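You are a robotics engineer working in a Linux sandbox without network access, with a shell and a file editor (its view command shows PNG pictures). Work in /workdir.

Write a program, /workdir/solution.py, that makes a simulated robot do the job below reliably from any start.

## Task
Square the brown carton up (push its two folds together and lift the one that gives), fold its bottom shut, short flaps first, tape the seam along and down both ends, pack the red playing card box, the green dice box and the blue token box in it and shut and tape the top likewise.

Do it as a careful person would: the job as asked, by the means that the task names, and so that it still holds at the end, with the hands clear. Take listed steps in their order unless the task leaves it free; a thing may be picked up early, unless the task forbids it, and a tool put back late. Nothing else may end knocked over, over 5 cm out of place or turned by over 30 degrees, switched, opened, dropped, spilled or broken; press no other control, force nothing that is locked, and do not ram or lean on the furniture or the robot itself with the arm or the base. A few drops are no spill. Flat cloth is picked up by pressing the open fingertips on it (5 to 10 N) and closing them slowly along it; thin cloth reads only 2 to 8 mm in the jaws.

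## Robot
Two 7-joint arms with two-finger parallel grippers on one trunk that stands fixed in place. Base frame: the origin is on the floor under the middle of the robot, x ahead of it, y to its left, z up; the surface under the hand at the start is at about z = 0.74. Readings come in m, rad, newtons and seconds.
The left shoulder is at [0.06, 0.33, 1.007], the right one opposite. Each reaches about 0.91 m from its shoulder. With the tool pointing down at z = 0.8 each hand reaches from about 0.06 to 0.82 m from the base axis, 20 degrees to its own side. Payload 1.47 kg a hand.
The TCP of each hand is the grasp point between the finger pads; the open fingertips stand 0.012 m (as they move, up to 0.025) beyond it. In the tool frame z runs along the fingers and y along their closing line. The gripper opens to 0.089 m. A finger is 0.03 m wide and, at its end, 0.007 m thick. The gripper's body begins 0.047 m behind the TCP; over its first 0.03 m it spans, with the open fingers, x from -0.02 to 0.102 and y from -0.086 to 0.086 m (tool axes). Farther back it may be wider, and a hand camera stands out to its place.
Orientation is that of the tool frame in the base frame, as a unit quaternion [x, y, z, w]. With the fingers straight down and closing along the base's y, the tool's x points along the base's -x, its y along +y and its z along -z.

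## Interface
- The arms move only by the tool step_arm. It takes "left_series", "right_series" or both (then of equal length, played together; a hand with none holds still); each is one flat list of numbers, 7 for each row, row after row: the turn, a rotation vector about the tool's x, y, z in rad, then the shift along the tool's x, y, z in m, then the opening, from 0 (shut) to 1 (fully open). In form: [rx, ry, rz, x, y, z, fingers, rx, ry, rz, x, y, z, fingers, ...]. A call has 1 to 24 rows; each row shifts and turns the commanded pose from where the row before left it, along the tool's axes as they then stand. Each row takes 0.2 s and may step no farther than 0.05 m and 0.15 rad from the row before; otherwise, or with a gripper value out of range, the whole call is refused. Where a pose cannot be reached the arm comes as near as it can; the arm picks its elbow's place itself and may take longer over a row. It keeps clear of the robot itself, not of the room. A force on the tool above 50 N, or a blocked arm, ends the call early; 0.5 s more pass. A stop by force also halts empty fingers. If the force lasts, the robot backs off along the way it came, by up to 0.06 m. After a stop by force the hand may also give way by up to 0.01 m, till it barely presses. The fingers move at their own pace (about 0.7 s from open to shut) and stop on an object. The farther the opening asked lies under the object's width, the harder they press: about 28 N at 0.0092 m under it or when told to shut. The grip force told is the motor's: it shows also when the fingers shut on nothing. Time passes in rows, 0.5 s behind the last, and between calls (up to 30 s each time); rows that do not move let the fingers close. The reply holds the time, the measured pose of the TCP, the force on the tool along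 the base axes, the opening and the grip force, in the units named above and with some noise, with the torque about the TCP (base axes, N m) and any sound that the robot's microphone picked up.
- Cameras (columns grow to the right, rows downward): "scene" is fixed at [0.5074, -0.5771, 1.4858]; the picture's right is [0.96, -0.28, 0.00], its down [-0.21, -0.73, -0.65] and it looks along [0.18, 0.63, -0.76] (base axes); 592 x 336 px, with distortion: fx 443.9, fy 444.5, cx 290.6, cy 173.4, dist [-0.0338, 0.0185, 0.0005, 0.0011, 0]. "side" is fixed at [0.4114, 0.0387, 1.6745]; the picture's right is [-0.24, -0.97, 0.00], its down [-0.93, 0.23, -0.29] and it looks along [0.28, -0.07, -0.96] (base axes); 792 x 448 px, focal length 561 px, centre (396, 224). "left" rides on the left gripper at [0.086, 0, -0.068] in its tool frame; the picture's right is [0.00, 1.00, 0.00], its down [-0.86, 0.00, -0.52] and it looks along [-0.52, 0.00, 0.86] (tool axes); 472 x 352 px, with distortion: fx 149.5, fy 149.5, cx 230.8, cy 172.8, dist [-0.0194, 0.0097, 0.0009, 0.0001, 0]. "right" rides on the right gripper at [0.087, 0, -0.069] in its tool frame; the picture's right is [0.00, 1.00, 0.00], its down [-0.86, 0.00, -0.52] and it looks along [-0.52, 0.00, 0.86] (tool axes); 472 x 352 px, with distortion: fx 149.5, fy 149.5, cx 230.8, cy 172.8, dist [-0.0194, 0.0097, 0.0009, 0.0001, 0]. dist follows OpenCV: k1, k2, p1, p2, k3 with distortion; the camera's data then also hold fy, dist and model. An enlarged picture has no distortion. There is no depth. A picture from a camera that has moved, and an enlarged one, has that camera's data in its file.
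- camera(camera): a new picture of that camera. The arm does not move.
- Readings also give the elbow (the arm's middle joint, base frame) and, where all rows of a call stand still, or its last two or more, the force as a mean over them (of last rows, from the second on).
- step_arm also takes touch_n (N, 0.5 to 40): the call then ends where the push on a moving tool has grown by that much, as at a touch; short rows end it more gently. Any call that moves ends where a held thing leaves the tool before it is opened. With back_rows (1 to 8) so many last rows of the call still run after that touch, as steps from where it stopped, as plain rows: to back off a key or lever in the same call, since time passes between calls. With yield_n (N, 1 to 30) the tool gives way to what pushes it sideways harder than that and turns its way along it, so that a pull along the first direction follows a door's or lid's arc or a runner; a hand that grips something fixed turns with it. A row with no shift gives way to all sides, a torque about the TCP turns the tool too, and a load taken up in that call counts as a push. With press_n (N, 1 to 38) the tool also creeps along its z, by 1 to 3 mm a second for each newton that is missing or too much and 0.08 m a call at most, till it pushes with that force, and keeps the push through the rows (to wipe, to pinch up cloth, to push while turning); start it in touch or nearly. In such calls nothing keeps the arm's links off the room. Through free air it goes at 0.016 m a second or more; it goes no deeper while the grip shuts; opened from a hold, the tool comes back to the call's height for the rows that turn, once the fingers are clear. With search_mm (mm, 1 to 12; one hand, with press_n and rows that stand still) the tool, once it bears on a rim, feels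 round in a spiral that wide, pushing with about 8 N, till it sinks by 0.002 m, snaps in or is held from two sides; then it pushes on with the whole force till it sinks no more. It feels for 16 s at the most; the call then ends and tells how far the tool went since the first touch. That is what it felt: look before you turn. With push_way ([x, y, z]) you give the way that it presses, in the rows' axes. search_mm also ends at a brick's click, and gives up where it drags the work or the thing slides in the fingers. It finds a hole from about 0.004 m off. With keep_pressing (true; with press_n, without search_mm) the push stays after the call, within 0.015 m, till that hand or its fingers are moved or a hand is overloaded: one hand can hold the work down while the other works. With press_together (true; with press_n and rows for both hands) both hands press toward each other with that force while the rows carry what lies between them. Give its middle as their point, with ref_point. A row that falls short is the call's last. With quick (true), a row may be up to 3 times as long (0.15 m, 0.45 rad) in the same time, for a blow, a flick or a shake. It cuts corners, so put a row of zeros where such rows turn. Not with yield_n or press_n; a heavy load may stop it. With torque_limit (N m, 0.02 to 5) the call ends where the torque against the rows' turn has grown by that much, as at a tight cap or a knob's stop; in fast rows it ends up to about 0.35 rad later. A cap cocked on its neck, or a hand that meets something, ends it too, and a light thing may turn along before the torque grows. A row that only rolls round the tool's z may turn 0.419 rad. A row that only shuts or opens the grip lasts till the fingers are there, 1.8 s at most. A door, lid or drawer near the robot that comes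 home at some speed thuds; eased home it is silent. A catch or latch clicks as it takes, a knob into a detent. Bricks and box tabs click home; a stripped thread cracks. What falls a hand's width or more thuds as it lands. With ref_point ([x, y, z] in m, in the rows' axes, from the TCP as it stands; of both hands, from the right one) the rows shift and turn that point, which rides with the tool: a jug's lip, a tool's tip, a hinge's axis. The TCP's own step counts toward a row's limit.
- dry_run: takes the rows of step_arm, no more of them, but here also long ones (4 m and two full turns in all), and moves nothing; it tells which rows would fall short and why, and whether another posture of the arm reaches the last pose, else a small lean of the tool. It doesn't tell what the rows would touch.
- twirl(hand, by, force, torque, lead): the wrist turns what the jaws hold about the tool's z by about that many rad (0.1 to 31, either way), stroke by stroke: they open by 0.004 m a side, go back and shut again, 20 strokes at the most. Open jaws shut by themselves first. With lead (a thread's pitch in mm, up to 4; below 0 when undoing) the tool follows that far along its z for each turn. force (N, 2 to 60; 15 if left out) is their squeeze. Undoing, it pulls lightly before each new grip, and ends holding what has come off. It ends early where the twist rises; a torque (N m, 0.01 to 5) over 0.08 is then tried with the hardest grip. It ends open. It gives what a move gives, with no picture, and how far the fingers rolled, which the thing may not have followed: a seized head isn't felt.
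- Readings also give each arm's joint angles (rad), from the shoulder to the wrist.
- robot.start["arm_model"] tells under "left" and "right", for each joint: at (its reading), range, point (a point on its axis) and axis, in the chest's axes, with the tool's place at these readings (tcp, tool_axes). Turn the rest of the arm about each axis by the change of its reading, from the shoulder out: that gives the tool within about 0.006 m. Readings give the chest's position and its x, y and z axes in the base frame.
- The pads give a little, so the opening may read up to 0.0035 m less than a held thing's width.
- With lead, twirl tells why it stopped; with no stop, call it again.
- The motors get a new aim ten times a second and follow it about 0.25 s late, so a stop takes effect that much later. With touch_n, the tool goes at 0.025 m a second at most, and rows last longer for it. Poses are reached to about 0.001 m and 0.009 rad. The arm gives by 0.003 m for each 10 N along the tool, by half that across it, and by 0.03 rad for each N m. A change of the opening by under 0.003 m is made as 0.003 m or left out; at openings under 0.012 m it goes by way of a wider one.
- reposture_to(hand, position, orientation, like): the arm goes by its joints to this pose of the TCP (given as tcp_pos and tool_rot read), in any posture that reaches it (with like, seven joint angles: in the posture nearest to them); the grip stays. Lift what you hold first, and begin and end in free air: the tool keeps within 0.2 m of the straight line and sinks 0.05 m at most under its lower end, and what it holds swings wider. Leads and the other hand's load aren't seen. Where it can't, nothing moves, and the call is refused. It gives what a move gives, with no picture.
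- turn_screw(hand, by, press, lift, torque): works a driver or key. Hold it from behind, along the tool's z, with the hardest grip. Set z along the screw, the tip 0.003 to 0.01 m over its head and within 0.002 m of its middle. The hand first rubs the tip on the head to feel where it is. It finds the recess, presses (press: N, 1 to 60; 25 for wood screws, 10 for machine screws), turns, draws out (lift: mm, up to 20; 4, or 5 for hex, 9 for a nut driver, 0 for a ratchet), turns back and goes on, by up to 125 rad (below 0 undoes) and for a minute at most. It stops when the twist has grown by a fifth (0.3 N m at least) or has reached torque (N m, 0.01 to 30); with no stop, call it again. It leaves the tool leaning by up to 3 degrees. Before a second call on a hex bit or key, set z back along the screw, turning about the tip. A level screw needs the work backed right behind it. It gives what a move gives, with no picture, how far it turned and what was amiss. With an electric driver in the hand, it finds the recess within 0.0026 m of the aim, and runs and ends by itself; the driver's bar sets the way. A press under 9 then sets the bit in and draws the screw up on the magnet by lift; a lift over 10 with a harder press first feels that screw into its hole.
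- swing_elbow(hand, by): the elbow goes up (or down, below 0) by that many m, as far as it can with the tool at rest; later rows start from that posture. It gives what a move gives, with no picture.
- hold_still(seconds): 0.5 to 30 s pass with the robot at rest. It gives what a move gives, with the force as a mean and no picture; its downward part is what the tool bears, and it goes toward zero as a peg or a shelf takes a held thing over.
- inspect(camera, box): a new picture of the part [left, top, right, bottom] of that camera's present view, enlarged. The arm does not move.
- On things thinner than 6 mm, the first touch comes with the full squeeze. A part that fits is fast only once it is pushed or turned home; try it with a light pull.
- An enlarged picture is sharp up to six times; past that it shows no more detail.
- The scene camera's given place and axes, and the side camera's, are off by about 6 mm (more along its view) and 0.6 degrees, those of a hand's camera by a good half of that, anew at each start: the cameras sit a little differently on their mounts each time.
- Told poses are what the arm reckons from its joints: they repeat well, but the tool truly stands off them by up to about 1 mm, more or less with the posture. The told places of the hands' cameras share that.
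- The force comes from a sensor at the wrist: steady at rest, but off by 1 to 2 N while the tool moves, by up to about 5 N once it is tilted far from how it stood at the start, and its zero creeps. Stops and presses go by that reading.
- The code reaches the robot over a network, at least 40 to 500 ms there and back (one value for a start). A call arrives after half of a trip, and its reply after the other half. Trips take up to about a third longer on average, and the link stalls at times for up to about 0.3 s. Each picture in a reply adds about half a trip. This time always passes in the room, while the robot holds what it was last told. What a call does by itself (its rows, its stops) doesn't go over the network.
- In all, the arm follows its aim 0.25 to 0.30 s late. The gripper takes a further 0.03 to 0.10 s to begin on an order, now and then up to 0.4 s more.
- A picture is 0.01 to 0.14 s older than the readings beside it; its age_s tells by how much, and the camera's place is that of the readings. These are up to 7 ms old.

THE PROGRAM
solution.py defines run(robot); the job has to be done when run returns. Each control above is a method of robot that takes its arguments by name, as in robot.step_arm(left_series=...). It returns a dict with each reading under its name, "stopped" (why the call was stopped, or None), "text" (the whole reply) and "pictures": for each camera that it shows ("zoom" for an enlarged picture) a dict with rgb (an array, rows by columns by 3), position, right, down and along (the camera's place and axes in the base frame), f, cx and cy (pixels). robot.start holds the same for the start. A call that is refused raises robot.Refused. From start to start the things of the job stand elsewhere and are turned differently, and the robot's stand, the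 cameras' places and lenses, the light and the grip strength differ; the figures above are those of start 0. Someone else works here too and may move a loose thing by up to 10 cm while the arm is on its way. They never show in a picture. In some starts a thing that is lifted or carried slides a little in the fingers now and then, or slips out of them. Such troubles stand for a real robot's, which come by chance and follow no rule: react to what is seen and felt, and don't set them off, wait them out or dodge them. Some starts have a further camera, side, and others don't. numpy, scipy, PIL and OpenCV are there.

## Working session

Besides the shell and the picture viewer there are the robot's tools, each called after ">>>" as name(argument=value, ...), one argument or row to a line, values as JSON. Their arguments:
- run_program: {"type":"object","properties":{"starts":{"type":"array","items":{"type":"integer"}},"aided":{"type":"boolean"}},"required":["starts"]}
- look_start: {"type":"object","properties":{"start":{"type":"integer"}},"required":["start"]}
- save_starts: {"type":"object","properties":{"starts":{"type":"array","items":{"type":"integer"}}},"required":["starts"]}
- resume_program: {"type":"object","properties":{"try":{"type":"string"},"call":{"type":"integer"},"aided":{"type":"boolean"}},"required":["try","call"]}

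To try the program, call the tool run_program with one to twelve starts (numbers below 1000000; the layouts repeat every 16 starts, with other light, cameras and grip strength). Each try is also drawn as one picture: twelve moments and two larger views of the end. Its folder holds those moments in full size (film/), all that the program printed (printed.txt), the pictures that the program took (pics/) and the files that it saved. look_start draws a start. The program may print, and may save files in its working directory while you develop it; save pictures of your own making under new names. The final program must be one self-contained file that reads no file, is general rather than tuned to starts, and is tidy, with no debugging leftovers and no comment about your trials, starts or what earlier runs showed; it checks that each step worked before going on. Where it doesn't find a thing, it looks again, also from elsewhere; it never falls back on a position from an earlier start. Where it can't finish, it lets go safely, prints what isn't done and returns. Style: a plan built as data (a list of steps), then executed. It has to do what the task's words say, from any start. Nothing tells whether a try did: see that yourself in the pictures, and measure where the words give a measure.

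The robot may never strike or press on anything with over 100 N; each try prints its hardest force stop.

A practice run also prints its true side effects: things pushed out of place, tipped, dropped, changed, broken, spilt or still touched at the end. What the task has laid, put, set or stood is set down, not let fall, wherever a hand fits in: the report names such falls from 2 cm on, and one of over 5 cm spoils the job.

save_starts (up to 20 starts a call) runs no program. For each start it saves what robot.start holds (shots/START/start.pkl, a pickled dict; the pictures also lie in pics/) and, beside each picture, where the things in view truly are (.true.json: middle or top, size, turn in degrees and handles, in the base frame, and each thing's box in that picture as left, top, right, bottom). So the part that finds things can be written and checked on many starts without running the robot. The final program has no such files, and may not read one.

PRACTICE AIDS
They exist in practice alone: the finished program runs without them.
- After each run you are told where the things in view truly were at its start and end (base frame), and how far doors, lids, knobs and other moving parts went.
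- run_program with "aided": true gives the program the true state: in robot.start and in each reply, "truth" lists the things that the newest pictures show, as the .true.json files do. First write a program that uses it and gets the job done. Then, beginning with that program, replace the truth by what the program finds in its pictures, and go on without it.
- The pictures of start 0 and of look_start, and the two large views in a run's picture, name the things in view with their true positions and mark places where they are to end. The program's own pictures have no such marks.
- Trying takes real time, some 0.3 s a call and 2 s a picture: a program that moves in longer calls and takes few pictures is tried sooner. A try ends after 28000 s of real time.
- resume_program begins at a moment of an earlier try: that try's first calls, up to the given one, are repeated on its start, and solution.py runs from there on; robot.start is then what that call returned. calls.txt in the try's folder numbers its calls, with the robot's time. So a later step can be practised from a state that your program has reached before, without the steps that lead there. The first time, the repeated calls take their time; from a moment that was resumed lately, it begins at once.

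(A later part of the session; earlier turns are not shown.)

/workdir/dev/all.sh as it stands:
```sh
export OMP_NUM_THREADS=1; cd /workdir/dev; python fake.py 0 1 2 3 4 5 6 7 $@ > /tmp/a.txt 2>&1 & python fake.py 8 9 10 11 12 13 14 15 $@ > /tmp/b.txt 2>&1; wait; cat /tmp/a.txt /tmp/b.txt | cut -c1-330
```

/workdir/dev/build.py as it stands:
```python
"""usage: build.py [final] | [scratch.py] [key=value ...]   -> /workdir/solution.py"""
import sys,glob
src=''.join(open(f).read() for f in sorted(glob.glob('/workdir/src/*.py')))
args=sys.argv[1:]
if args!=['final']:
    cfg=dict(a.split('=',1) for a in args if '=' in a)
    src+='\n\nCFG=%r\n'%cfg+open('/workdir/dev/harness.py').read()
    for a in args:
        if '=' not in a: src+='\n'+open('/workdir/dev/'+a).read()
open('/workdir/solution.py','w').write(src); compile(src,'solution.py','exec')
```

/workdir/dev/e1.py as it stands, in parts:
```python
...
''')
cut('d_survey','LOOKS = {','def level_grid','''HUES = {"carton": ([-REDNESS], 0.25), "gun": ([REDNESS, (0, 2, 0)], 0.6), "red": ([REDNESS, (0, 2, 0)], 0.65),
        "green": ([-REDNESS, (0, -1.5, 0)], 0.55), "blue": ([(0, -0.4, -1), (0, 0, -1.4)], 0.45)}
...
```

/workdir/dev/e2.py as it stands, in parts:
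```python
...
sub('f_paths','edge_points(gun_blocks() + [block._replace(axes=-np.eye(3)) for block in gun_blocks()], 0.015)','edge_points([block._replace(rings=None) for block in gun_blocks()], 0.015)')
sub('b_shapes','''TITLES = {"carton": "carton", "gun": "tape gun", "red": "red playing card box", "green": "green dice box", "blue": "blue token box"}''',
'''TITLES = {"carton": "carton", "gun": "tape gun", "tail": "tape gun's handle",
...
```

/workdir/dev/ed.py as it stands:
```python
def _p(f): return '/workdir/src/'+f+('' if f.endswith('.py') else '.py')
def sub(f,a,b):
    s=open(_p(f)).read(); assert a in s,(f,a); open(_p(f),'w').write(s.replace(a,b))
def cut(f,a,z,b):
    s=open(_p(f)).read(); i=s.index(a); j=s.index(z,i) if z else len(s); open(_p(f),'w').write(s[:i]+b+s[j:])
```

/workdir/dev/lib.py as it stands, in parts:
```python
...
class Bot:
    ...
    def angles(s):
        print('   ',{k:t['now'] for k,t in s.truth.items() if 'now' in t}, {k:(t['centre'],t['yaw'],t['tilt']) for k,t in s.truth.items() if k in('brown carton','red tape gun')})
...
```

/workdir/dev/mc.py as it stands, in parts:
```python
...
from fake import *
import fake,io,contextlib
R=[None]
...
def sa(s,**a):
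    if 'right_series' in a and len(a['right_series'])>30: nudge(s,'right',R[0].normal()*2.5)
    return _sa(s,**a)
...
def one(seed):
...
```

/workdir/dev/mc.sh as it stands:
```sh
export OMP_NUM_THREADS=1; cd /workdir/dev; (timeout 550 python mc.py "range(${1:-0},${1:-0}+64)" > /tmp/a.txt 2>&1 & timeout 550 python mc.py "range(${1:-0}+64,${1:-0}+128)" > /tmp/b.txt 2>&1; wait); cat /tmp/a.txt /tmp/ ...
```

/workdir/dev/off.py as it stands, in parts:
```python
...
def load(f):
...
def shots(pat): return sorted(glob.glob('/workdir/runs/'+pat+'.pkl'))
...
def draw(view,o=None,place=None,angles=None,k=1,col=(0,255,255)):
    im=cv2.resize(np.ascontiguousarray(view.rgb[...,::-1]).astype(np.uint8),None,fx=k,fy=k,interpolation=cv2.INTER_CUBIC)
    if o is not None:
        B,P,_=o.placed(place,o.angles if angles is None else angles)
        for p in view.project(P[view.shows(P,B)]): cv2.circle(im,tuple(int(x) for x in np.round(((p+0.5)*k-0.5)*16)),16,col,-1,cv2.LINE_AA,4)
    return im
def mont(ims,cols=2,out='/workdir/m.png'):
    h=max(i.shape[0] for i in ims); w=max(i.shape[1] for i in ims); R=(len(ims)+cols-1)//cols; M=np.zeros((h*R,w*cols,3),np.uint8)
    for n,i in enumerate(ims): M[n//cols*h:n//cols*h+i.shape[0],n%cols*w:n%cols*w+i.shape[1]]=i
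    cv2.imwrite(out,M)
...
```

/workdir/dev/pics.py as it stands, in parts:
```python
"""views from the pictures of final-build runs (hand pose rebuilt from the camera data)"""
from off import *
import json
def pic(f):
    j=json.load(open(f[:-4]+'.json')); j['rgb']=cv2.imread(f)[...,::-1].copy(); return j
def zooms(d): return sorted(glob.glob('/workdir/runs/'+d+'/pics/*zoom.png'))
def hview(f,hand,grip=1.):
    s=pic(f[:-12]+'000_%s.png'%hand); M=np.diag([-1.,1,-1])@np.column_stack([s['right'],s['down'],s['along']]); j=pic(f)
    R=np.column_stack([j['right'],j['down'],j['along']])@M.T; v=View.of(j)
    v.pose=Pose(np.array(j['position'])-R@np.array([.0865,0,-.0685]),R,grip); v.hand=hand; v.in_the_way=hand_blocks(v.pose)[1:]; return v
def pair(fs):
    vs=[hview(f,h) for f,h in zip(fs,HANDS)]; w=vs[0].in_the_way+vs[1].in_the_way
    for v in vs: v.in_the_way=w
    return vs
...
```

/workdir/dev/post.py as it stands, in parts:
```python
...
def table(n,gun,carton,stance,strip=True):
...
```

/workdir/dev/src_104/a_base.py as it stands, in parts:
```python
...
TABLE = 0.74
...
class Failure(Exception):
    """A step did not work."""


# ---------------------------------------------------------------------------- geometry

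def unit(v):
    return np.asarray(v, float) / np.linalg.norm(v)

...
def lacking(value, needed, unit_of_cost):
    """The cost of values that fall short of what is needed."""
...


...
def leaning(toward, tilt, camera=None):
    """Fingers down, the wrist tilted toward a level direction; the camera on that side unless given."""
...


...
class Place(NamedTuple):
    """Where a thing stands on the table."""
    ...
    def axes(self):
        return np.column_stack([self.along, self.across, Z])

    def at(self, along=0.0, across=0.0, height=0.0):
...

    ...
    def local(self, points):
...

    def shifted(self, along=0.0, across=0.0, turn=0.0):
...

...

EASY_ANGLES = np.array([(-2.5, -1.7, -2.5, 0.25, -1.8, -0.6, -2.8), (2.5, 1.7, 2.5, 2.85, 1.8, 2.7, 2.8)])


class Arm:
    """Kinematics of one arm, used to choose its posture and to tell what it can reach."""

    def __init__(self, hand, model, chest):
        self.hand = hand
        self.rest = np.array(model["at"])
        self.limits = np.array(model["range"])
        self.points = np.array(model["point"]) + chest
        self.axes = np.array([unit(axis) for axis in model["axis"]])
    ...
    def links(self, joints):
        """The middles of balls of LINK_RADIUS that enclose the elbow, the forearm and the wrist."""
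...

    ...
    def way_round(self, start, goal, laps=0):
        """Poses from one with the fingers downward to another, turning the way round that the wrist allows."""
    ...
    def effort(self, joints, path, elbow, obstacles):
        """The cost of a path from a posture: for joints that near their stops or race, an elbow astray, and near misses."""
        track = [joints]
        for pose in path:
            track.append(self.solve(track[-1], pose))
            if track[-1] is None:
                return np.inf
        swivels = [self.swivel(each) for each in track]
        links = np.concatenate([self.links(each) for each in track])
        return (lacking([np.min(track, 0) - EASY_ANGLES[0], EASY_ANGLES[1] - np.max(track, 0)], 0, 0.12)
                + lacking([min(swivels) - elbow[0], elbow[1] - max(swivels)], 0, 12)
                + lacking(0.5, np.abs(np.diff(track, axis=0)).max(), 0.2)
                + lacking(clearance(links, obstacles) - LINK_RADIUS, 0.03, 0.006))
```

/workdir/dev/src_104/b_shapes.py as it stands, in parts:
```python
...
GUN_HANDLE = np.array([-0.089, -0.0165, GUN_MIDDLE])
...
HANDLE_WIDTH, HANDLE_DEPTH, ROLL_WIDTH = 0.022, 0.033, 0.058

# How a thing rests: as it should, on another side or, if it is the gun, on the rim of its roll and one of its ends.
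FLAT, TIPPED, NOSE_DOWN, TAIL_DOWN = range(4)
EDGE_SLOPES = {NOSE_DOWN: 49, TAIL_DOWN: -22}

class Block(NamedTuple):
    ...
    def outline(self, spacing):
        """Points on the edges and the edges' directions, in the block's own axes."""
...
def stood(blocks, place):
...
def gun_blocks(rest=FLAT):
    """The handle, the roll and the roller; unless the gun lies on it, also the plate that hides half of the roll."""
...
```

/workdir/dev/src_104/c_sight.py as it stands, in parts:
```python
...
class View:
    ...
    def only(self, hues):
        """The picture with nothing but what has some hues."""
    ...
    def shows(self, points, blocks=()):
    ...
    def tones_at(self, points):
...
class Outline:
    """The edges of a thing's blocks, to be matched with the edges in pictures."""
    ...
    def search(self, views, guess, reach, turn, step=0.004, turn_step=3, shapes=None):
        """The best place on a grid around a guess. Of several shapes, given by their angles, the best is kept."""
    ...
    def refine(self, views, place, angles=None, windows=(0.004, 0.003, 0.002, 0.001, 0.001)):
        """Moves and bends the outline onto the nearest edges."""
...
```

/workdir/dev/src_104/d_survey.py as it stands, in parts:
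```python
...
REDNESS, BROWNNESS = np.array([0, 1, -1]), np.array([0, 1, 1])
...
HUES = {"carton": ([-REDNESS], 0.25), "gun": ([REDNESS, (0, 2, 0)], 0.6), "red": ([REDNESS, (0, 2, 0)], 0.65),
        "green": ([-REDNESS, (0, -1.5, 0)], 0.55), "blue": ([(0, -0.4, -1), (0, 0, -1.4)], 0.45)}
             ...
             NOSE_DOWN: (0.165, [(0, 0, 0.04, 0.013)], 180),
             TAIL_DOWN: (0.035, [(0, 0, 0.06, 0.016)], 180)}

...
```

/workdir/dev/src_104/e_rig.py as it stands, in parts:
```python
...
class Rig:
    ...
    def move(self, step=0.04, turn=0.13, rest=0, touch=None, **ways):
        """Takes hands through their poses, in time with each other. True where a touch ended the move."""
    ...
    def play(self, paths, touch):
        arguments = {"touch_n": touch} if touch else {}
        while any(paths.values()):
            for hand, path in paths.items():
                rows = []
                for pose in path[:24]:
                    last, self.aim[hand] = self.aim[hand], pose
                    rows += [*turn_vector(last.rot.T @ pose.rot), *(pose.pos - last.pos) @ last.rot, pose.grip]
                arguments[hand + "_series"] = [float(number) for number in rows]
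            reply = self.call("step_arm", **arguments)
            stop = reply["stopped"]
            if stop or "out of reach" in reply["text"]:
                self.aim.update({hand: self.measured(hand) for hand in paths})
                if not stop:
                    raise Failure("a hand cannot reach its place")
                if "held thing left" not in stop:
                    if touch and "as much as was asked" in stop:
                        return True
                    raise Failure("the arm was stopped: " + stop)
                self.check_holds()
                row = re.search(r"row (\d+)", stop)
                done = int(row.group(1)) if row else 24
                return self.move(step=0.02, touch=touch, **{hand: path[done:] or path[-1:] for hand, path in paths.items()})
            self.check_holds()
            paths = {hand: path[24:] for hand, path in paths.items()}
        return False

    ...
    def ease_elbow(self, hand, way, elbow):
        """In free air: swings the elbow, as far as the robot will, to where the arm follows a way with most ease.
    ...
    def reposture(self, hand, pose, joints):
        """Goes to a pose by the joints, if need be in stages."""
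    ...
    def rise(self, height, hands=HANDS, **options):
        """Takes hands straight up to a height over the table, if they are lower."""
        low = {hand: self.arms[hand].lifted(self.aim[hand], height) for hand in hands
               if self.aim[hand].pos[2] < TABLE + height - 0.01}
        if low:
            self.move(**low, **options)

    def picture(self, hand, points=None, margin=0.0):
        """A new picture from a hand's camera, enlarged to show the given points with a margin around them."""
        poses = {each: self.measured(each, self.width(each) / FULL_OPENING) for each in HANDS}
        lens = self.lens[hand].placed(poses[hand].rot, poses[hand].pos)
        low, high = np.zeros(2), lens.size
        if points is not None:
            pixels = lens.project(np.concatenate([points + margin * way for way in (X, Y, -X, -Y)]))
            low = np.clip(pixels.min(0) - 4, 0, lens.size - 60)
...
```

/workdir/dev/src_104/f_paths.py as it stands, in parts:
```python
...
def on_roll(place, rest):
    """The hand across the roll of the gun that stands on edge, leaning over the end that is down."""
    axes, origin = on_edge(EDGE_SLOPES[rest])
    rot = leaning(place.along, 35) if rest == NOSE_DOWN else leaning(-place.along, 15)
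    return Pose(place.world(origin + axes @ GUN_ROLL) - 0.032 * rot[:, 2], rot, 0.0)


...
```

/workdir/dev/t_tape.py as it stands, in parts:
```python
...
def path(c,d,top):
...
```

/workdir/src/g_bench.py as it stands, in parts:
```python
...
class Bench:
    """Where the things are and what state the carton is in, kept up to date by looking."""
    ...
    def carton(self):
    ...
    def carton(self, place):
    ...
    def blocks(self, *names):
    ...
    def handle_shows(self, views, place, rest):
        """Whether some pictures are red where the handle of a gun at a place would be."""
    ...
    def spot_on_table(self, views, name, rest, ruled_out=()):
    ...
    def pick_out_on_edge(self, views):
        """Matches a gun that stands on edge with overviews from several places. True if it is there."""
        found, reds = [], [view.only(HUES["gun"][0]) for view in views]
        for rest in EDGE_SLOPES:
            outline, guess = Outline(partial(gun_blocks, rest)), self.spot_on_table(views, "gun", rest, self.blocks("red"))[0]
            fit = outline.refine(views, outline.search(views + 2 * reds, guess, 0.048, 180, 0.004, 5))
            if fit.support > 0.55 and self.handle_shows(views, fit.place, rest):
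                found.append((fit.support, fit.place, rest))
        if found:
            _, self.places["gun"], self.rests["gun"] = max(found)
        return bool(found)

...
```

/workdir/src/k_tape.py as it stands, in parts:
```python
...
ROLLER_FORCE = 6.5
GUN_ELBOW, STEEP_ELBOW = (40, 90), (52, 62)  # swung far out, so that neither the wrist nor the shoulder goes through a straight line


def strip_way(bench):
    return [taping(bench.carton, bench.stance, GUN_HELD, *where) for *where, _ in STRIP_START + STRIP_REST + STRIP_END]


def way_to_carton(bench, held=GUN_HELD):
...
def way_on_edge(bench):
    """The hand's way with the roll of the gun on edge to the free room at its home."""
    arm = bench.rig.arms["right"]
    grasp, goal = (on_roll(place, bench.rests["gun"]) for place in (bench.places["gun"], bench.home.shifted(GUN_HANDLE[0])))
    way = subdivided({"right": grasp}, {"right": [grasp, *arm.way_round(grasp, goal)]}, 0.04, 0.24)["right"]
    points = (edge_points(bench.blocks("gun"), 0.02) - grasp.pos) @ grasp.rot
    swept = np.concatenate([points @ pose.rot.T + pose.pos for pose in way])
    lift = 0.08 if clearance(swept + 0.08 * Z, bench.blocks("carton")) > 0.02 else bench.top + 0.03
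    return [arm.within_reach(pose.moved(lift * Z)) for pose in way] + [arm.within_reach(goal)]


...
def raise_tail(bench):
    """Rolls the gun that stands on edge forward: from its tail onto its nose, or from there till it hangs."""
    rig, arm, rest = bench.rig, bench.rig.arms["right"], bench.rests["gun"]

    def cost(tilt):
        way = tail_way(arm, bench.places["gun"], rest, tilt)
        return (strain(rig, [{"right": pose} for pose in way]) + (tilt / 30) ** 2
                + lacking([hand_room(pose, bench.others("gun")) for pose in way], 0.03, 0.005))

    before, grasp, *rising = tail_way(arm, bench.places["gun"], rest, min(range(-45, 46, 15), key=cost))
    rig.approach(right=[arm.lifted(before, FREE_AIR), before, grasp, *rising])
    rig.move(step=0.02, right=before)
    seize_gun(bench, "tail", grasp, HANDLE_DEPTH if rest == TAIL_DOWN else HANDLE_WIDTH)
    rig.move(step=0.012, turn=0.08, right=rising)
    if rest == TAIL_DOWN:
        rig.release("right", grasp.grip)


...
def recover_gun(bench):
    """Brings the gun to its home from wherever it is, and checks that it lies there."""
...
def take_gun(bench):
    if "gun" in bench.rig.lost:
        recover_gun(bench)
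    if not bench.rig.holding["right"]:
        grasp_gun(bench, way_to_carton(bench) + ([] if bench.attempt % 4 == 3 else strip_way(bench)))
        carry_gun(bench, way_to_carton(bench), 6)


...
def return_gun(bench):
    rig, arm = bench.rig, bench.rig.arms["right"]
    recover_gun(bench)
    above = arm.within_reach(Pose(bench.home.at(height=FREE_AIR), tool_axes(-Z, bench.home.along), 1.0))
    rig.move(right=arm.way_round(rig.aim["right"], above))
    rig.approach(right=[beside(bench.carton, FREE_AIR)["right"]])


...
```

View /workdir/m.png

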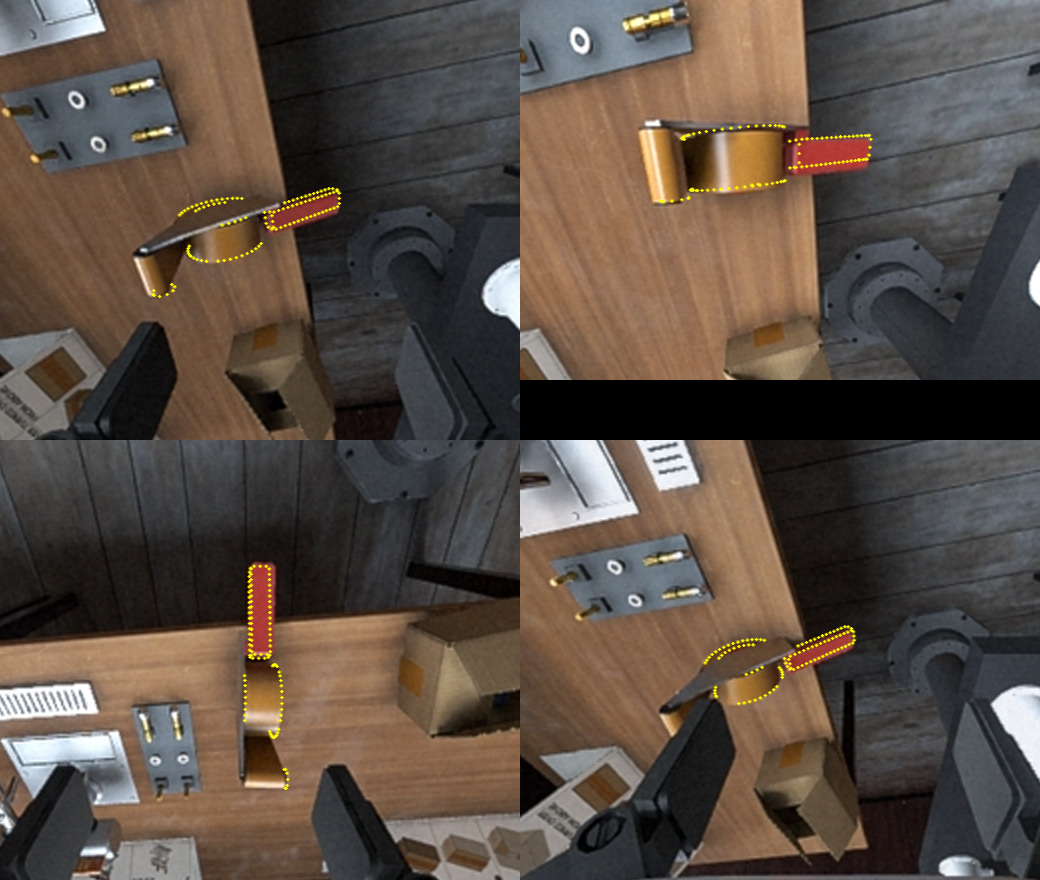

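```bash
cd /workdir/dev; cat > t_edge5.py <<'E'
from pics import *
D='/workdir/runs/104_start130/pics/'
V=[]
for a in ((421,422),(427,428),(434,435),(441,442)): V+=pair([D+'%d_zoom.png'%n for n in a])
b=Bench(object.__new__(Rig)); b.rig.lost={'gun'}; b.front=Place(.403,-.2055,14); b.home=Place(.753,-.393,25)
b.places=dict(carton=Place(.488,-.139,-71),gun=b.home,red=Place(.488,-.139,19)); b.stance='upright'; b.angles[:]=(90,42,88,42,88); b.lower=90
for n in (4,6):
  views=V[:n]; reds=[v.only(HUES['gun'][0]) for v in views]
  for rest in EDGE_SLOPES:
    o,(guess,c)=Outline(partial(gun_blocks,rest)),b.spot_on_table(views,'gun',rest,b.blocks('red'))
    fit=o.refine(views,o.search(views+2*reds,guess,.048,180,.004,5))
    print(n,rest,np.round(guess,3),round(c,2),np.round(fit.place,3),round(fit.support,2),b.handle_shows(views,fit.place,rest))
E
OMP_NUM_THREADS=1 python t_edge5.py
```

```text
4 2 [ 0.464 -0.534 20.   ] 0.41 [ 0.515 -0.488  9.603] 0.6 False
4 3 [ 0.456 -0.474  0.   ] 0.63 [ 0.447 -0.463 -5.203] 0.67 False
6 2 [ 0.464 -0.534 20.   ] 0.24 [ 0.514 -0.484 10.936] 0.63 False
6 3 [ 0.456 -0.474  0.   ] 0.63 [  0.449  -0.448 -10.773] 0.67 False
```

```bash
cd /workdir/dev; python - <<'E'
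from ed import *
sub('b_shapes','''# How a thing rests: as it should, on another side or, if it is the gun, on the rim of its roll and one of its ends.
FLAT, TIPPED, NOSE_DOWN, TAIL_DOWN = range(4)
EDGE_SLOPES = {NOSE_DOWN: 49, TAIL_DOWN: -22}''','''# How a thing rests: as it should, on another side or, if it is the gun, on edge: on the rim of its roll and one of
# its ends, or with its tail hanging off the table.
FLAT, TIPPED, NOSE_DOWN, TAIL_DOWN, OVERHANGING = range(5)
EDGE_SLOPES = {NOSE_DOWN: 49, TAIL_DOWN: -22, OVERHANGING: -38}''')
sub('d_survey','''TAIL_DOWN: (0.035, [(0, 0, 0.06, 0.016)], 180)}''','''TAIL_DOWN: (0.035, [(0, 0, 0.06, 0.016)], 180),
             OVERHANGING: (0.01, [(0, 0, 0.055, 0.016)], 180)}''')
sub('f_paths','else leaning(-place.along, 15)\n','else leaning(-place.along, -7 - EDGE_SLOPES[rest])\n')
sub('k_tape','''    arm = bench.rig.arms["right"]
    grasp, goal = (on_roll(place, bench.rests["gun"]) for place in (bench.places["gun"], bench.home.shifted(GUN_HANDLE[0])))
''','''    arm, rest = bench.rig.arms["right"], bench.rests["gun"]
    grasp = on_roll(bench.places["gun"], rest)
    goal = on_roll(bench.home.shifted(GUN_HANDLE[0]), TAIL_DOWN if rest == OVERHANGING else rest)
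''')
sub('k_tape','HANDLE_DEPTH if rest == TAIL_DOWN else HANDLE_WIDTH','HANDLE_WIDTH if rest == NOSE_DOWN else HANDLE_DEPTH')
sub('k_tape','    if rest == TAIL_DOWN:\n','    if rest != NOSE_DOWN:\n')
E
grep -n "TAIL_DOWN\|NOSE_DOWN" ../src/*.py | cut -c1-170; OMP_NUM_THREADS=1 python t_edge5.py
```

```text
../src/b_shapes.py:28:FLAT, TIPPED, NOSE_DOWN, TAIL_DOWN, OVERHANGING = range(5)
../src/b_shapes.py:29:EDGE_SLOPES = {NOSE_DOWN: 49, TAIL_DOWN: -22, OVERHANGING: -38}
../src/d_survey.py:23:             NOSE_DOWN: (0.165, [(0, 0, 0.04, 0.013)], 180),
../src/d_survey.py:24:             TAIL_DOWN: (0.035, [(0, 0, 0.06, 0.016)], 180),
../src/f_paths.py:152:    rot = leaning(place.along, 35) if rest == NOSE_DOWN else leaning(-place.along, -7 - EDGE_SLOPES[rest])
../src/f_paths.py:161:        rot = (tool_axes(nose * cos(tilt) - place.across * sin(tilt), place.across) if rest == NOSE_DOWN
../src/f_paths.py:166:    grasp, *rising = map(pose, np.linspace(EDGE_SLOPES[rest], 90 if rest == NOSE_DOWN else EDGE_SLOPES[NOSE_DOWN], 6))
../src/k_tape.py:102:    goal = on_roll(bench.home.shifted(GUN_HANDLE[0]), TAIL_DOWN if rest == OVERHANGING else rest)
../src/k_tape.py:139:    seize_gun(bench, "tail", grasp, HANDLE_WIDTH if rest == NOSE_DOWN else HANDLE_DEPTH)
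../src/k_tape.py:141:    if rest != NOSE_DOWN:
4 2 [ 0.464 -0.534 20.   ] 0.41 [ 0.515 -0.488  9.603] 0.6 False
4 3 [ 0.456 -0.474  0.   ] 0.63 [ 0.447 -0.463 -5.203] 0.67 False
4 4 [  0.46  -0.47 160.  ] 0.5 [ 0.459 -0.48   4.964] 0.74 True
6 2 [ 0.464 -0.534 20.   ] 0.24 [ 0.514 -0.484 10.936] 0.63 False
6 3 [ 0.456 -0.474  0.   ] 0.63 [  0.449  -0.448 -10.773] 0.67 False
6 4 [  0.46  -0.47 160.  ] 0.5 [ 0.457 -0.482  5.485] 0.72 True
```

```bash
cd /workdir/dev; time OMP_NUM_THREADS=1 timeout 500 python t_edge3.py
```

```text
085_start90/shot_0138 n4 | r2 [ 0.484 -0.575 46.355] s0.47 h0 | r3 [ 0.523 -0.519 43.397] s0.70 h1 | r4 [ 0.53  -0.51  42.695] s0.66 h1
085_start90/shot_0155 n4 | r2 [ 0.575 -0.472 42.368] s0.74 h1 | r3 [  0.632  -0.4   233.634] s0.55 h0 | r4 [  0.627  -0.82  230.927] s0.63 h1
085_start90/shot_0204 n4 | r2 [ 0.548 -0.503 -6.957] s0.70 h1 | r3 [  0.595  -0.742 234.559] s0.59 h0 | r4 [  0.609  -0.829 167.866] s0.84 h1
085_start90/shot_0250 n4 | r2 [ 0.552 -0.604 34.866] s0.76 h1 | r3 [  0.575  -0.59  215.636] s0.47 h0 | r4 [  0.613  -0.77  209.966] s0.63 h0
085_start90/shot_0362 n4 | r2 [ 0.544 -0.525 31.908] s0.72 h1 | r3 [ 0.601 -0.509 95.482] s0.51 h0 | r4 [  0.612  -0.824 170.439] s0.75 h0
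087_start93/shot_0423 n4 | r2 [  0.848  -0.034 -18.982] s0.63 h0 | r3 [  0.202  -0.877 -94.463] s0.55 h0 | r4 [  0.505   0.083 177.458] s0.44 h0
087_start93/shot_0428 n6 | r2 [ 0.396 -0.791 84.419] s0.63 h0 | r3 [ 0.399 -0.807 86.379] s0.91 h1 | r4 [ 0.399 -0.817 86.617] s0.79 h1
real	1m59.789s
user	3m10.:00s
sys	0m1.435s
```

```bash
cd /workdir/dev; cat > t_edge6.py <<'E'
from pics import *
f=shots('085_start90/shot_0204_edge')[0]
d=load(f); b=d['bench']; views=d['views']; p=Place(.609,-.829,167.9); print(b.front)
handle,*others=stood(gun_blocks(OVERHANGING),p)+b.blocks('carton')
points = handle.centre + np.linspace(-0.055, 0.055, 12)[:, None] * handle.axes[:, 0]
print([(v.tones_at(points)@REDNESS)[v.shows(points,others)] for v in views])
for rest in EDGE_SLOPES: print(rest,b.spot_on_table(views,'gun',rest,b.blocks('red')))
mont([draw(v,Outline(partial(gun_blocks,OVERHANGING)),p) for v in views[1::2]],2)
E
python t_edge6.py
```

```text
Place(x=np.float64(0.3417635632930258), y=np.float64(-0.2759825349506985), yaw=np.float64(-8.0))
[array([0.6991, 0.8008, 0.8421, 0.9435, 0.9636, 0.927 , 0.8364, 0.8303, 0.8244, 0.787 ]), array([], dtype=float64), array([0.0365, 0.0372, 0.0236, 0.0604]), array([], dtype=float64)]
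2 (Place(x=np.float64(0.544), y=np.float64(-0.5055000000000001), yaw=np.int64(170)), np.float32(0.53249013))
3 (Place(x=np.float64(0.5920000000000001), y=np.float64(-0.7615000000000001), yaw=np.int64(70)), np.float32(0.42529783))
4 (Place(x=np.float64(0.5960000000000001), y=np.float64(-0.8255), yaw=np.int64(70)), np.float32(0.5261213))
```

View /workdir/m.png

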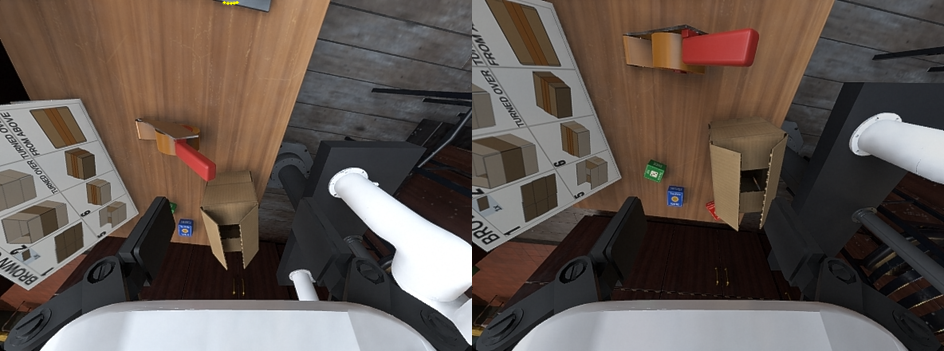

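```bash
cd /workdir/dev; python - <<'E'
from ed import *
sub('g_bench','''            fit = outline.refine(views, outline.search(views + 2 * reds''','''            if rest == OVERHANGING and self.front.local(guess.at())[0] > 0.07:
                continue
            fit = outline.refine(views, outline.search(views + 2 * reds''')
sub('k_tape','''    rig.move(right=arm.way_round(rig.aim["right"], above))
''','''    way = arm.way_round(rig.aim["right"], above)
    if bench.attempt:
        rig.ease_elbow("right", way, (-30, 100))
    rig.move(right=way)
''')
E
sed -i 's/R\[0\].normal()\*2.5/R[0].normal()*float(os.environ.get("NZ",2.5))/; s/^import fake,io/import os,fake,io/' mc.py; NZ=6 bash mc.sh 128
```

```text
177 L1 upright [ 0.6  -0.48 -1.95] retu0:SHORT return_gun right [-0.3  0.9 -0.2  0.4 -3.  -1.6  2.8] retu1: retu2: retu3: retu4: retu5: GAVE UP
187 L11 upright [  0.56  -0.53 352.77] retu0:SHORT return_gun right [-0.6  0.3  0.2  1.5 -3.1 -0.9  2.8] retu1: retu2: retu3: retu4: retu5: GAVE UP
done 106s
203 L11 on flaps [  0.56  -0.55 350.72] retu0:SHORT return_gun right [-0.3  1.  -0.7  0.3 -2.5 -1.7  2.8] retu1: retu2: retu3: retu4: retu5: GAVE UP
219 L11 upright [  0.57  -0.55 350.63] retu0:SHORT return_gun right [-0.4  0.9 -0.1  0.4 -3.  -1.7  2.9] retu1: retu2: retu3: retu4: retu5: GAVE UP
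235 L11 on flaps [  0.58  -0.56 362.12] tape0:withdraw_gun right [ 1.2 -1.2 -1.   2.2 -1.   1.  -3.1]
251 L11 upright [  0.56  -0.54 341.03] take0:carry_gun right [-0.8  1.2  1.3  0.9  2.  -1.7 -3. ] tape0:carry_gun right [-0.6  1.3  1.6  0.4  1.7 -1.7 -3.1] tape1: tape2: tape3: tape4: tape5: GAVE UP
done 106s
```

```bash
cd /workdir/dev; python - <<'E'
from ed import *
sub('a_base','''    """A step did not work."""
''','''    """A step did not work."""


class OutOfReach(Failure):
    def __init__(self):
        super().__init__("a hand cannot reach its place")
''')
sub('e_rig','raise Failure("a hand cannot reach its place")','raise OutOfReach')
sub('e_rig','''        if low:
            self.move(**low, **options)
''','''        try:
            self.move(**low, **options)
        except OutOfReach:  # a joint is at its stop, so the arm needs another posture
            for hand, pose in low.items():
                postures = self.arms[hand].postures(pose, 35)
                if self.holding[hand] or not postures:
                    raise
                self.reposture(hand, pose, postures[0])
''')
sub('k_tape','''    way = arm.way_round(rig.aim["right"], above)
    if bench.attempt:
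        rig.ease_elbow("right", way, (-30, 100))
    rig.move(right=way)
''','''    with suppress(OutOfReach):
        rig.move(right=arm.way_round(rig.aim["right"], above))
''')
sub('k_tape','''    if "gun" in bench.rig.lost:
        recover_gun(bench)
''','''    """Brings the gun to the carton. After a slip, or if its work keeps failing, it is laid down and grasped anew."""
    if "gun" in bench.rig.lost or bench.rig.holding["right"] and bench.attempt % 3 == 2:
        recover_gun(bench)
''')
E
grep -n "cannot reach" ../src/*.py; grep -n "\.rise(" ../src/*.py | cut -c1-150; NZ=6 bash mc.sh 128
```

```text
../src/a_base.py:37:        super().__init__("a hand cannot reach its place")
../src/e_rig.py:152:                self.rise(FREE_AIR, ways)
../src/g_bench.py:89:        self.rig.rise(0.35)
../src/g_bench.py:245:        self.rig.rise(height - 0.03, hands)
../src/g_bench.py:251:        self.rig.rise(0.24)
../src/k_tape.py:151:    rig.rise(height, ["right"], step=0.015)
../src/k_tape.py:168:    rig.rise(FREE_AIR, ["right"])
../src/l_pack.py:166:    rig.rise(0.22, [hand])
../src/l_pack.py:191:    rig.rise(0.24, [grasp.hand])
../src/z_plan.py:6:    bench.rig.rise(FREE_AIR)
../src/z_plan.py:50:        rig.rise(FREE_AIR, [hand for hand in HANDS if rig.holding[hand] != "gun"], step=0.015)
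done 106s
235 L11 on flaps [  0.58  -0.56 362.12] tape0:withdraw_gun right [ 1.2 -1.2 -1.   2.2 -1.   1.  -3.1]
251 L11 upright [  0.56  -0.54 341.03] take0:carry_gun right [-0.8  1.2  1.3  0.9  2.  -1.7 -3. ] tape0:carry_gun right [-0.6  1.3  1.6  0.4  1.7 -1.7 -3.1] tape1: tape2: tape3: tape4: tape5: GAVE UP
done 103s
```

```bash
cd /workdir/dev; python - <<'E'
from ed import *
sub('e_rig','if self.holding[hand] or not postures:','if self.holding[hand] or self.aim[hand].pos[2] < TABLE + 0.14 or not postures:')
E
cat > /tmp/v.py <<'E'
import sys; sys.argv=['x','v']; sys.path.insert(0,'.')
import mc,contextlib,io
mc.contextlib.redirect_stdout=lambda s:contextlib.nullcontext(s)
mc.one(251)
E
NZ=6 python /tmp/v.py | cut -c1-150 | head -60
```

```text
stand_by>approach l sw-1 [ 1.3  0.  -0.5  2.   0.2  1.2  0.1] r sw15 [ 2.1 -0.3 -2.   1.9 -0.2  1.4  0. ]
stand_by>approach l sw-2 [ 1.4  0.1 -0.5  2.1  0.1  0.8  1.4] r sw7 [ 2.  -0.1 -2.2  1.9  0.1  1.3  1. ]
take_gun>grasp_gun>rise r sw6 [ 2.  -0.1 -2.2  1.6  0.1  1.6  1. ]
take_gun>grasp_gun>approach>reposture r sw50 [-1.9  0.8  2.1  2.1  1.9 -1.  -2.2]
take_gun>grasp_gun>approach r sw44 [-2.   0.7  2.1  2.1  1.9 -0.8 -2.2]
take_gun>grasp_gun r sw32 [-1.9  0.6  1.7  2.6  1.1 -0.6 -1.3]
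take_gun>grasp_gun r sw45 [-1.6  0.8  1.4  2.6  0.8 -0.8 -1.2]
take_gun>grasp_gun>seize_gun r sw55 [-1.5  1.   1.1  2.6  0.5 -1.  -1.2]
take_gun>grasp_gun>seize_gun>seize r sw55 [-1.5  1.   1.1  2.6  0.5 -1.  -1.2]
take_gun>grasp_gun r sw53 [-1.5  1.   1.2  2.6  0.6 -0.9 -1.2]
   SHORT take_gun>carry_gun right [-0.8  1.2  1.3  0.9  2.  -1.7 -3. ]
let_go>back_off l sw-2 [ 1.4  0.1 -0.5  2.1  0.1  0.8  1.4] r sw67 [-0.8  1.2  1.3  0.9  2.  -1.7 -3. ]
let_go>rise l sw0 [ 1.4 -0.  -0.5  1.8  0.1  1.1  1.5]
   SHORT tape>lay_strip>carry_gun right [-0.6  1.3  1.6  0.4  1.7 -1.7 -3.1]
let_go>back_off l sw0 [ 1.4 -0.  -0.5  1.8  0.1  1.1  1.5] r sw86 [-0.6  1.3  1.6  0.4  1.7 -1.7 -3. ]
   SHORT tape>lay_strip>carry_gun right [-0.4  1.3  1.5 -0.1  1.7 -1.7 -3.1]
let_go>back_off l sw0 [ 1.4 -0.  -0.5  1.8  0.1  1.1  1.5] r sw-94 [-0.4  1.3  1.5 -0.1  1.7 -1.7 -3.1]
   SHORT tape>lay_strip>take_gun>recover_gun>carry_gun_home>carry_gun right [ 0.2  1.4  1.4 -0.1  1.6 -1.6 -3.1]
let_go>back_off l sw0 [ 1.4 -0.  -0.5  1.8  0.1  1.1  1.5] r sw-100 [ 0.2  1.4  1.4 -0.1  1.6 -1.6 -3.1]
   SHORT tape>lay_strip>carry_gun right [ 0.3  1.4  1.4 -0.1  1.6 -1.6 -3.1]
let_go>back_off l sw0 [ 1.4 -0.  -0.5  1.8  0.1  1.1  1.5] r sw-99 [ 0.3  1.4  1.4 -0.1  1.6 -1.6 -3.1]
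   SHORT tape>lay_strip>carry_gun right [ 0.3  1.4  1.4 -0.1  1.6 -1.7 -3.1]
let_go>back_off l sw0 [ 1.4 -0.  -0.5  1.8  0.1  1.1  1.5] r sw-99 [ 0.3  1.4  1.4 -0.1  1.6 -1.7 -3.1]
   SHORT tape>lay_strip>take_gun>recover_gun>carry_gun_home>carry_gun right [ 0.3  1.4  1.4 -0.1  1.6 -1.7 -3.1]
let_go>back_off l sw0 [ 1.4 -0.  -0.5  1.8  0.1  1.1  1.5] r sw-98 [ 0.3  1.4  1.4 -0.1  1.6 -1.7 -3.1]
251 L11 upright [  0.56  -0.54 341.03] take0: tape0: tape1: tape2: tape3: tape4: tape5: GAVE UP
```

```bash
cd /workdir/dev; grep -n "approach((\|approach(elbow\|approach([A-Z]" ../src/*.py | cut -c1-140; cat > /tmp/w.py <<'E'
import sys; sys.path.insert(0,'.')
import mc,fake,off,numpy as np
lim=float(sys.argv[1]); off.EASY_ANGLES[:,4]=(-lim,lim)
for seed in list(range(16))+list(range(32,48)):
    fake.LOGS.clear(); mc.one(seed)
    Q=np.array([e['q'] for e in fake.LOGS if e['h']=='right' and ('carry_gun' in e['w'] or 'seize' in e['w'])]); S=[e['sw'] for e in fake.LOGS if e['h']=='right' and 'carry_gun' in e['w']]
    print('L%d q5 %.1f..%.1f q6 %.1f sw %d'%(seed%16,Q[:,4].min(),Q[:,4].max(),Q[:,5].min(),max(S)))
E
export OMP_NUM_THREADS=1; python /tmp/w.py 1.8 > /tmp/a.txt & python /tmp/w.py 2.6 > /tmp/b.txt; wait; paste /tmp/a.txt /tmp/b.txt
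```

```text
../src/k_tape.py:169:    rig.approach(GUN_ELBOW, right=[rig.arms["right"].within_reach(on_gun(place, 0.28)), on_gun(place), *onward])
../src/k_tape.py:278:    rig.approach((25, 85), left=[left(*SEAM_HOLD, 0.75, 0.12), left(*SEAM_HOLD, 0, 0), left(*SIDE_HOLD, 0, 0)])
L0 q5 -1.8..-0.9 q6 0.4 sw 92	L0 q5 -1.8..-0.9 q6 0.4 sw 92
L1 q5 -2.0..-1.0 q6 0.5 sw 88	L1 q5 -2.1..-1.0 q6 0.5 sw 103
L2 q5 -1.9..-1.0 q6 0.4 sw 77	L2 q5 -1.9..-1.0 q6 0.4 sw 77
L3 q5 -1.9..-0.9 q6 0.3 sw 79	L3 q5 -1.9..-0.9 q6 0.3 sw 79
L4 q5 -2.3..-0.5 q6 -0.6 sw 77	L4 q5 -2.2..-0.8 q6 0.5 sw 94
L5 q5 -1.7..-0.9 q6 0.4 sw 82	L5 q5 -1.7..-0.9 q6 0.4 sw 82
L6 q5 -1.8..-0.8 q6 0.3 sw 82	L6 q5 -1.8..-0.8 q6 0.3 sw 82
L7 q5 -1.8..-0.7 q6 0.2 sw 89	L7 q5 -1.8..-0.7 q6 0.2 sw 89
L8 q5 -2.2..-1.1 q6 0.6 sw 84	L8 q5 -2.2..-1.0 q6 0.4 sw 85
L9 q5 -2.4..-1.0 q6 0.6 sw 72	L9 q5 -2.4..-1.1 q6 0.7 sw 81
L10 q5 -1.7..-0.8 q6 0.2 sw 72	L10 q5 -1.7..-0.8 q6 0.2 sw 72
L11 q5 -2.4..-1.0 q6 0.6 sw 83	L11 q5 -2.4..-1.0 q6 0.7 sw 85
L12 q5 -2.4..-0.3 q6 -0.7 sw 73	L12 q5 -2.4..-1.1 q6 0.7 sw 89
L13 q5 -1.8..-0.8 q6 0.3 sw 85	L13 q5 -1.8..-0.8 q6 0.3 sw 85
L14 q5 -2.5..-0.1 q6 -0.7 sw 74	L14 q5 -2.4..-1.0 q6 0.7 sw 82
L15 q5 -2.5..-0.1 q6 -0.7 sw 63	L15 q5 -2.5..-0.9 q6 0.6 sw 76
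L0 q5 -1.7..0.1 q6 0.4 sw 92	L0 q5 -1.7..0.1 q6 0.4 sw 92
L1 q5 -2.2..-0.5 q6 -0.6 sw 95	L1 q5 -2.2..-1.0 q6 0.6 sw 91
L2 q5 -1.7..-1.0 q6 0.4 sw 80	L2 q5 -1.7..-1.0 q6 0.4 sw 80
L3 q5 -2.3..-0.4 q6 -0.6 sw 83	L3 q5 -2.3..-1.1 q6 0.5 sw 89
L4 q5 -2.3..-0.3 q6 -0.6 sw 79	L4 q5 -2.2..-0.8 q6 0.5 sw 81
L5 q5 -1.8..-0.9 q6 0.2 sw 74	L5 q5 -1.8..-0.9 q6 0.2 sw 74
L6 q5 -1.8..-0.9 q6 0.5 sw 82	L6 q5 -1.8..-0.9 q6 0.5 sw 82
L7 q5 -1.8..-0.7 q6 0.5 sw 92	L7 q5 -1.8..-0.7 q6 0.5 sw 92
L8 q5 -1.8..-0.6 q6 -0.1 sw 65	L8 q5 -1.8..-0.6 q6 -0.1 sw 65
L9 q5 -2.3..-1.0 q6 0.6 sw 64	L9 q5 -2.4..-1.2 q6 0.8 sw 78
L10 q5 -1.8..-0.9 q6 0.6 sw 92	L10 q5 -1.8..-0.9 q6 0.6 sw 92
L11 q5 -2.5..-1.0 q6 0.7 sw 92	L11 q5 -2.5..-1.0 q6 0.7 sw 85
L12 q5 -2.1..-1.1 q6 0.4 sw 78	L12 q5 -2.1..-1.1 q6 0.4 sw 91
L13 q5 -1.8..-0.8 q6 0.4 sw 74	L13 q5 -1.8..-0.8 q6 0.4 sw 74
L14 q5 -2.6..-0.9 q6 0.7 sw 76	L14 q5 -2.5..-1.0 q6 0.7 sw 77
L15 q5 -2.4..0.2 q6 -0.6 sw 64	L15 q5 -2.4..-0.8 q6 0.6 sw 73
```

```bash
cd /workdir/dev; grep -n EASY_ANGLES ../src/*.py | cut -c1-120; python - <<'E'
from ed import *
cut('e_rig','EASY_ANGLES = ','class Arm:','''def easy_angles(swivel):
    """The joints' ranges that leave room to spare. With the elbow swung far out, the forearm has to roll farther."""
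    roll = 2.6 if swivel >= 40 else 1.8
    return np.array([(-2.5, -1.7, -2.5, 0.25, -roll, -0.6, -2.8), (2.5, 1.7, 2.5, 2.85, roll, 2.7, 2.8)])


''')
sub('e_rig','''        links = np.concatenate([self.links(each) for each in track])
        return (lacking([np.min(track, 0) - EASY_ANGLES[0], EASY_ANGLES[1] - np.max(track, 0)], 0, 0.12)''','''        links = np.concatenate([self.links(each) for each in track])
        low, high = easy_angles(elbow[0])
        return (lacking([np.min(track, 0) - low, high - np.max(track, 0)], 0, 0.12)''')
sub('e_rig','    roll = 2.6','    forearm = 2.6'); sub('e_rig','-roll, -0.6','-forearm, -0.6'); sub('e_rig',' roll, 2.7',' forearm, 2.7')
E
grep -n EASY_ANGLES ../src/*.py; NZ=6 bash mc.sh 128; bash all.sh; python build.py final; python tidy.py
```

```text
../src/a_base.py:176:EASY_ANGLES = np.array([(-2.5, -1.7, -2.5, 0.25, -1.8, -0.6, -2.8), (2.5, 1.7, 2.5, 2.85, 1.8, 2.7,
../src/a_base.py:293:        return (lacking([np.min(track, 0) - EASY_ANGLES[0], EASY_ANGLES[1] - np.max(track, 0)], 0, 
../src/a_base.py:176:EASY_ANGLES = np.array([(-2.5, -1.7, -2.5, 0.25, -1.8, -0.6, -2.8), (2.5, 1.7, 2.5, 2.85, 1.8, 2.7, 2.8)])
../src/a_base.py:293:        return (lacking([np.min(track, 0) - EASY_ANGLES[0], EASY_ANGLES[1] - np.max(track, 0)], 0, 0.12)
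done 105s
235 L11 on flaps [  0.58  -0.56 362.12] tape0:withdraw_gun right [ 1.2 -1.2 -1.   2.2 -1.   1.  -3.1]
251 L11 upright [  0.56  -0.54 341.03] take0:carry_gun right [-0.8  1.2  1.3  0.9  2.  -1.7 -3. ] tape0:carry_gun right [-0.6  1.3  1.6  0.4  1.7 -1.7 -3.1] tape1: tape2: tape3: tape4: tape5: GAVE UP
done 105s
L0 [  0.51  -0.18 -82.8 ] t651 rep 22 
L1 [  0.45  -0.21 -76.8 ] t639 rep 17 
L2 [  0.49  -0.15 -76.8 ] t632 rep 15 
L3 [  0.46  -0.28 -84.  ] t642 rep 15 
L4 [  0.46  -0.16 -74.4 ] t645 rep 25 13 set_doR gun 4
L5 [  0.46  -0.31 -88.8 ] t656 rep 16 16 pick_uR blue 7
L6 [  0.46  -0.27 -84.  ] t657 rep 16 
L7 [  0.45  -0.28 -84.  ] t717 rep 19 4 squareL green 7 | 15 pick_uR green 5
L8 [  0.49  -0.27 -87.6 ] t651 rep 13 
L9 [  0.49  -0.22 -84.  ] t628 rep 11 
L10 [  0.47  -0.26 -84.  ] t653 rep 12 
L11 [  0.46  -0.25 -81.6 ] t654 rep 16 9 roll_aR J3 0.1
L12 [  0.46  -0.21 -78.  ] t640 rep 17 8 repostR guncarton 33 | 14 riseL arms 18
L13 [  0.45  -0.24 -79.2 ] t664 rep 20 13 set_doR gun 5
L14 [  0.45  -0.21 -76.8 ] t646 rep 20 
L15 [  0.51  -0.18 -84.  ] t665 rep 25 20 repostR armcarton -29 | 20 repostR carton -1 | 20 repostR armz 114
lines 2390 long [1792]
once []
Traceback (most recent call last):
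  File "<stdin>", line 2, in <module>
  File "/workdir/dev/ed.py", line 5, in cut
    s=open(_p(f)).read(); i=s.index(a); j=s.index(z,i) if z else len(s); open(_p(f),'w').write(s[:i]+b+s[j:])
                            ~~~~~~~^^^
ValueError: substring not found
```

```bash
cd /workdir/dev; python - <<'E'
from ed import *
cut('a_base','EASY_ANGLES = ','class Arm:','''def easy_angles(swivel):
    """The joints' ranges that leave room to spare. With the elbow swung far out, the forearm has to roll farther."""
    forearm = 2.6 if swivel >= 40 else 1.8
    return np.array([(-2.5, -1.7, -2.5, 0.25, -forearm, -0.6, -2.8), (2.5, 1.7, 2.5, 2.85, forearm, 2.7, 2.8)])


''')
sub('a_base','''        links = np.concatenate([self.links(each) for each in track])
        return (lacking([np.min(track, 0) - EASY_ANGLES[0], EASY_ANGLES[1] - np.max(track, 0)], 0, 0.12)''','''        links = np.concatenate([self.links(each) for each in track])
        low, high = easy_angles(elbow[0])
        return (lacking([np.min(track, 0) - low, high - np.max(track, 0)], 0, 0.12)''')
cut('k_tape','GUN_ELBOW, STEEP','\n\n\ndef strip_way','''# While the gun is carried, the elbow is swung far out, so that neither the wrist nor the shoulder goes through a straight line.
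GUN_ELBOW, STEEP_ELBOW = (40, 90), (52, 62)''')
E
bash all.sh; python fake.py 15 v | grep -A3 -B3 "take_gun.*reposture" | cut -c1-150 | tail -40
```

```text
L0 [  0.51  -0.18 -82.8 ] t651 rep 22 
L1 [  0.45  -0.21 -76.8 ] t648 rep 20 
L2 [  0.49  -0.15 -76.8 ] t632 rep 15 
L3 [  0.46  -0.28 -84.  ] t642 rep 15 
L4 [  0.46  -0.16 -74.4 ] t633 rep 20 13 set_doR gun 4
L5 [  0.46  -0.31 -88.8 ] t656 rep 16 16 pick_uR blue 7
L6 [  0.46  -0.27 -84.  ] t657 rep 16 
L7 [  0.45  -0.28 -84.  ] t717 rep 19 4 squareL green 7 | 15 pick_uR green 5
L8 [  0.49  -0.27 -87.6 ] t648 rep 12 
L9 [  0.49  -0.22 -84.  ] t630 rep 11 8 repostR armcarton 6 | 8 repostR carton -1
L10 [  0.47  -0.26 -84.  ] t653 rep 12 
L11 [  0.46  -0.25 -81.6 ] t660 rep 19 
L12 [  0.46  -0.21 -78.  ] t643 rep 18 10 repostR guncarton 33 | 14 riseL arms 18 | 20 repostR armcarton -28 | 20 repostR carton -1
L13 [  0.45  -0.24 -79.2 ] t664 rep 20 13 set_doR gun 5
L14 [  0.45  -0.21 -76.8 ] t646 rep 20 
L15 [  0.51  -0.18 -84.  ] t674 rep 28 20 repostR armcarton -29 | 20 repostR carton -1 | 20 repostR armz 114
take_gun>grasp_gun>seize_gun>seize r sw49 [ 1.7 -1.  -2.   2.4 -2.4  0.8  1.8]
take_gun>grasp_gun r sw48 [ 1.7 -0.9 -1.9  2.4 -2.4  0.8  1.8]
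take_gun>carry_gun r sw51 [ 2.7 -1.  -2.   1.  -1.2  2.1 -0.6]
take_gun>carry_gun>ease_elbow>reposture r sw59 [ 2.7 -1.  -1.9  1.  -1.3  2.2 -0.6]
take_gun>carry_gun r sw60 [ 1.4 -1.  -1.2  2.5 -1.7  1.3 -1.5]
tape>lay_strip>carry_gun r sw60 [ 1.4 -1.  -1.2  2.5 -1.7  1.3 -1.5]
tape>lay_strip>ease_elbow>reposture r sw52 [ 1.3 -0.9 -1.2  2.5 -1.7  1.1 -1.5]
--
fold_long_flaps>bend_flaps>view_carton>stand_by>rise l sw61 [-0.3  1.   1.5  1.9 -1.1  0.8 -0. ] r sw34 [ 2.2 -0.6 -1.9  1.9 -0.   1.   1.7]
fold_long_flaps>bend_flaps>view_carton>stand_by>approach l sw34 [-0.7  0.5  1.6  2.  -0.5  0.9  1.6] r sw16 [ 1.6 -0.3 -1.6  2.   0.   1.1  1.5]
take_gun>grasp_gun>rise r sw14 [ 1.5 -0.2 -1.5  1.7  0.1  1.4  1.5]
take_gun>grasp_gun>approach>reposture r sw80 [-1.7  1.2  2.1  2.3 -1.7  1.3  1.1]
take_gun>grasp_gun>approach r sw80 [-1.7  1.3  2.   2.3 -1.7  1.3  1.1]
take_gun>grasp_gun r sw79 [-1.7  1.3  1.7  2.5 -2.1  1.2  1.3]
take_gun>grasp_gun r sw79 [-1.7  1.4  1.5  2.5 -2.3  1.1  1.4]
--
take_gun>grasp_gun>seize_gun>seize r sw79 [-1.6  1.4  1.3  2.4 -2.5  1.1  1.5]
take_gun>grasp_gun r sw79 [-1.6  1.4  1.4  2.4 -2.5  1.1  1.4]
take_gun>carry_gun r sw68 [-0.5  1.1  1.4  1.  -1.4  2.3 -0.5]
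take_gun>carry_gun>ease_elbow>reposture r sw60 [-0.5  1.   1.2  1.  -1.3  2.2 -0.6]
take_gun>carry_gun r sw61 [-1.7  1.   1.9  2.5 -1.7  1.3 -1.6]
tape>lay_strip>carry_gun r sw61 [-1.7  1.   1.9  2.5 -1.7  1.3 -1.6]
tape>lay_strip>ease_elbow>reposture r sw53 [-1.8  0.9  1.9  2.5 -1.7  1.2 -1.5]
```

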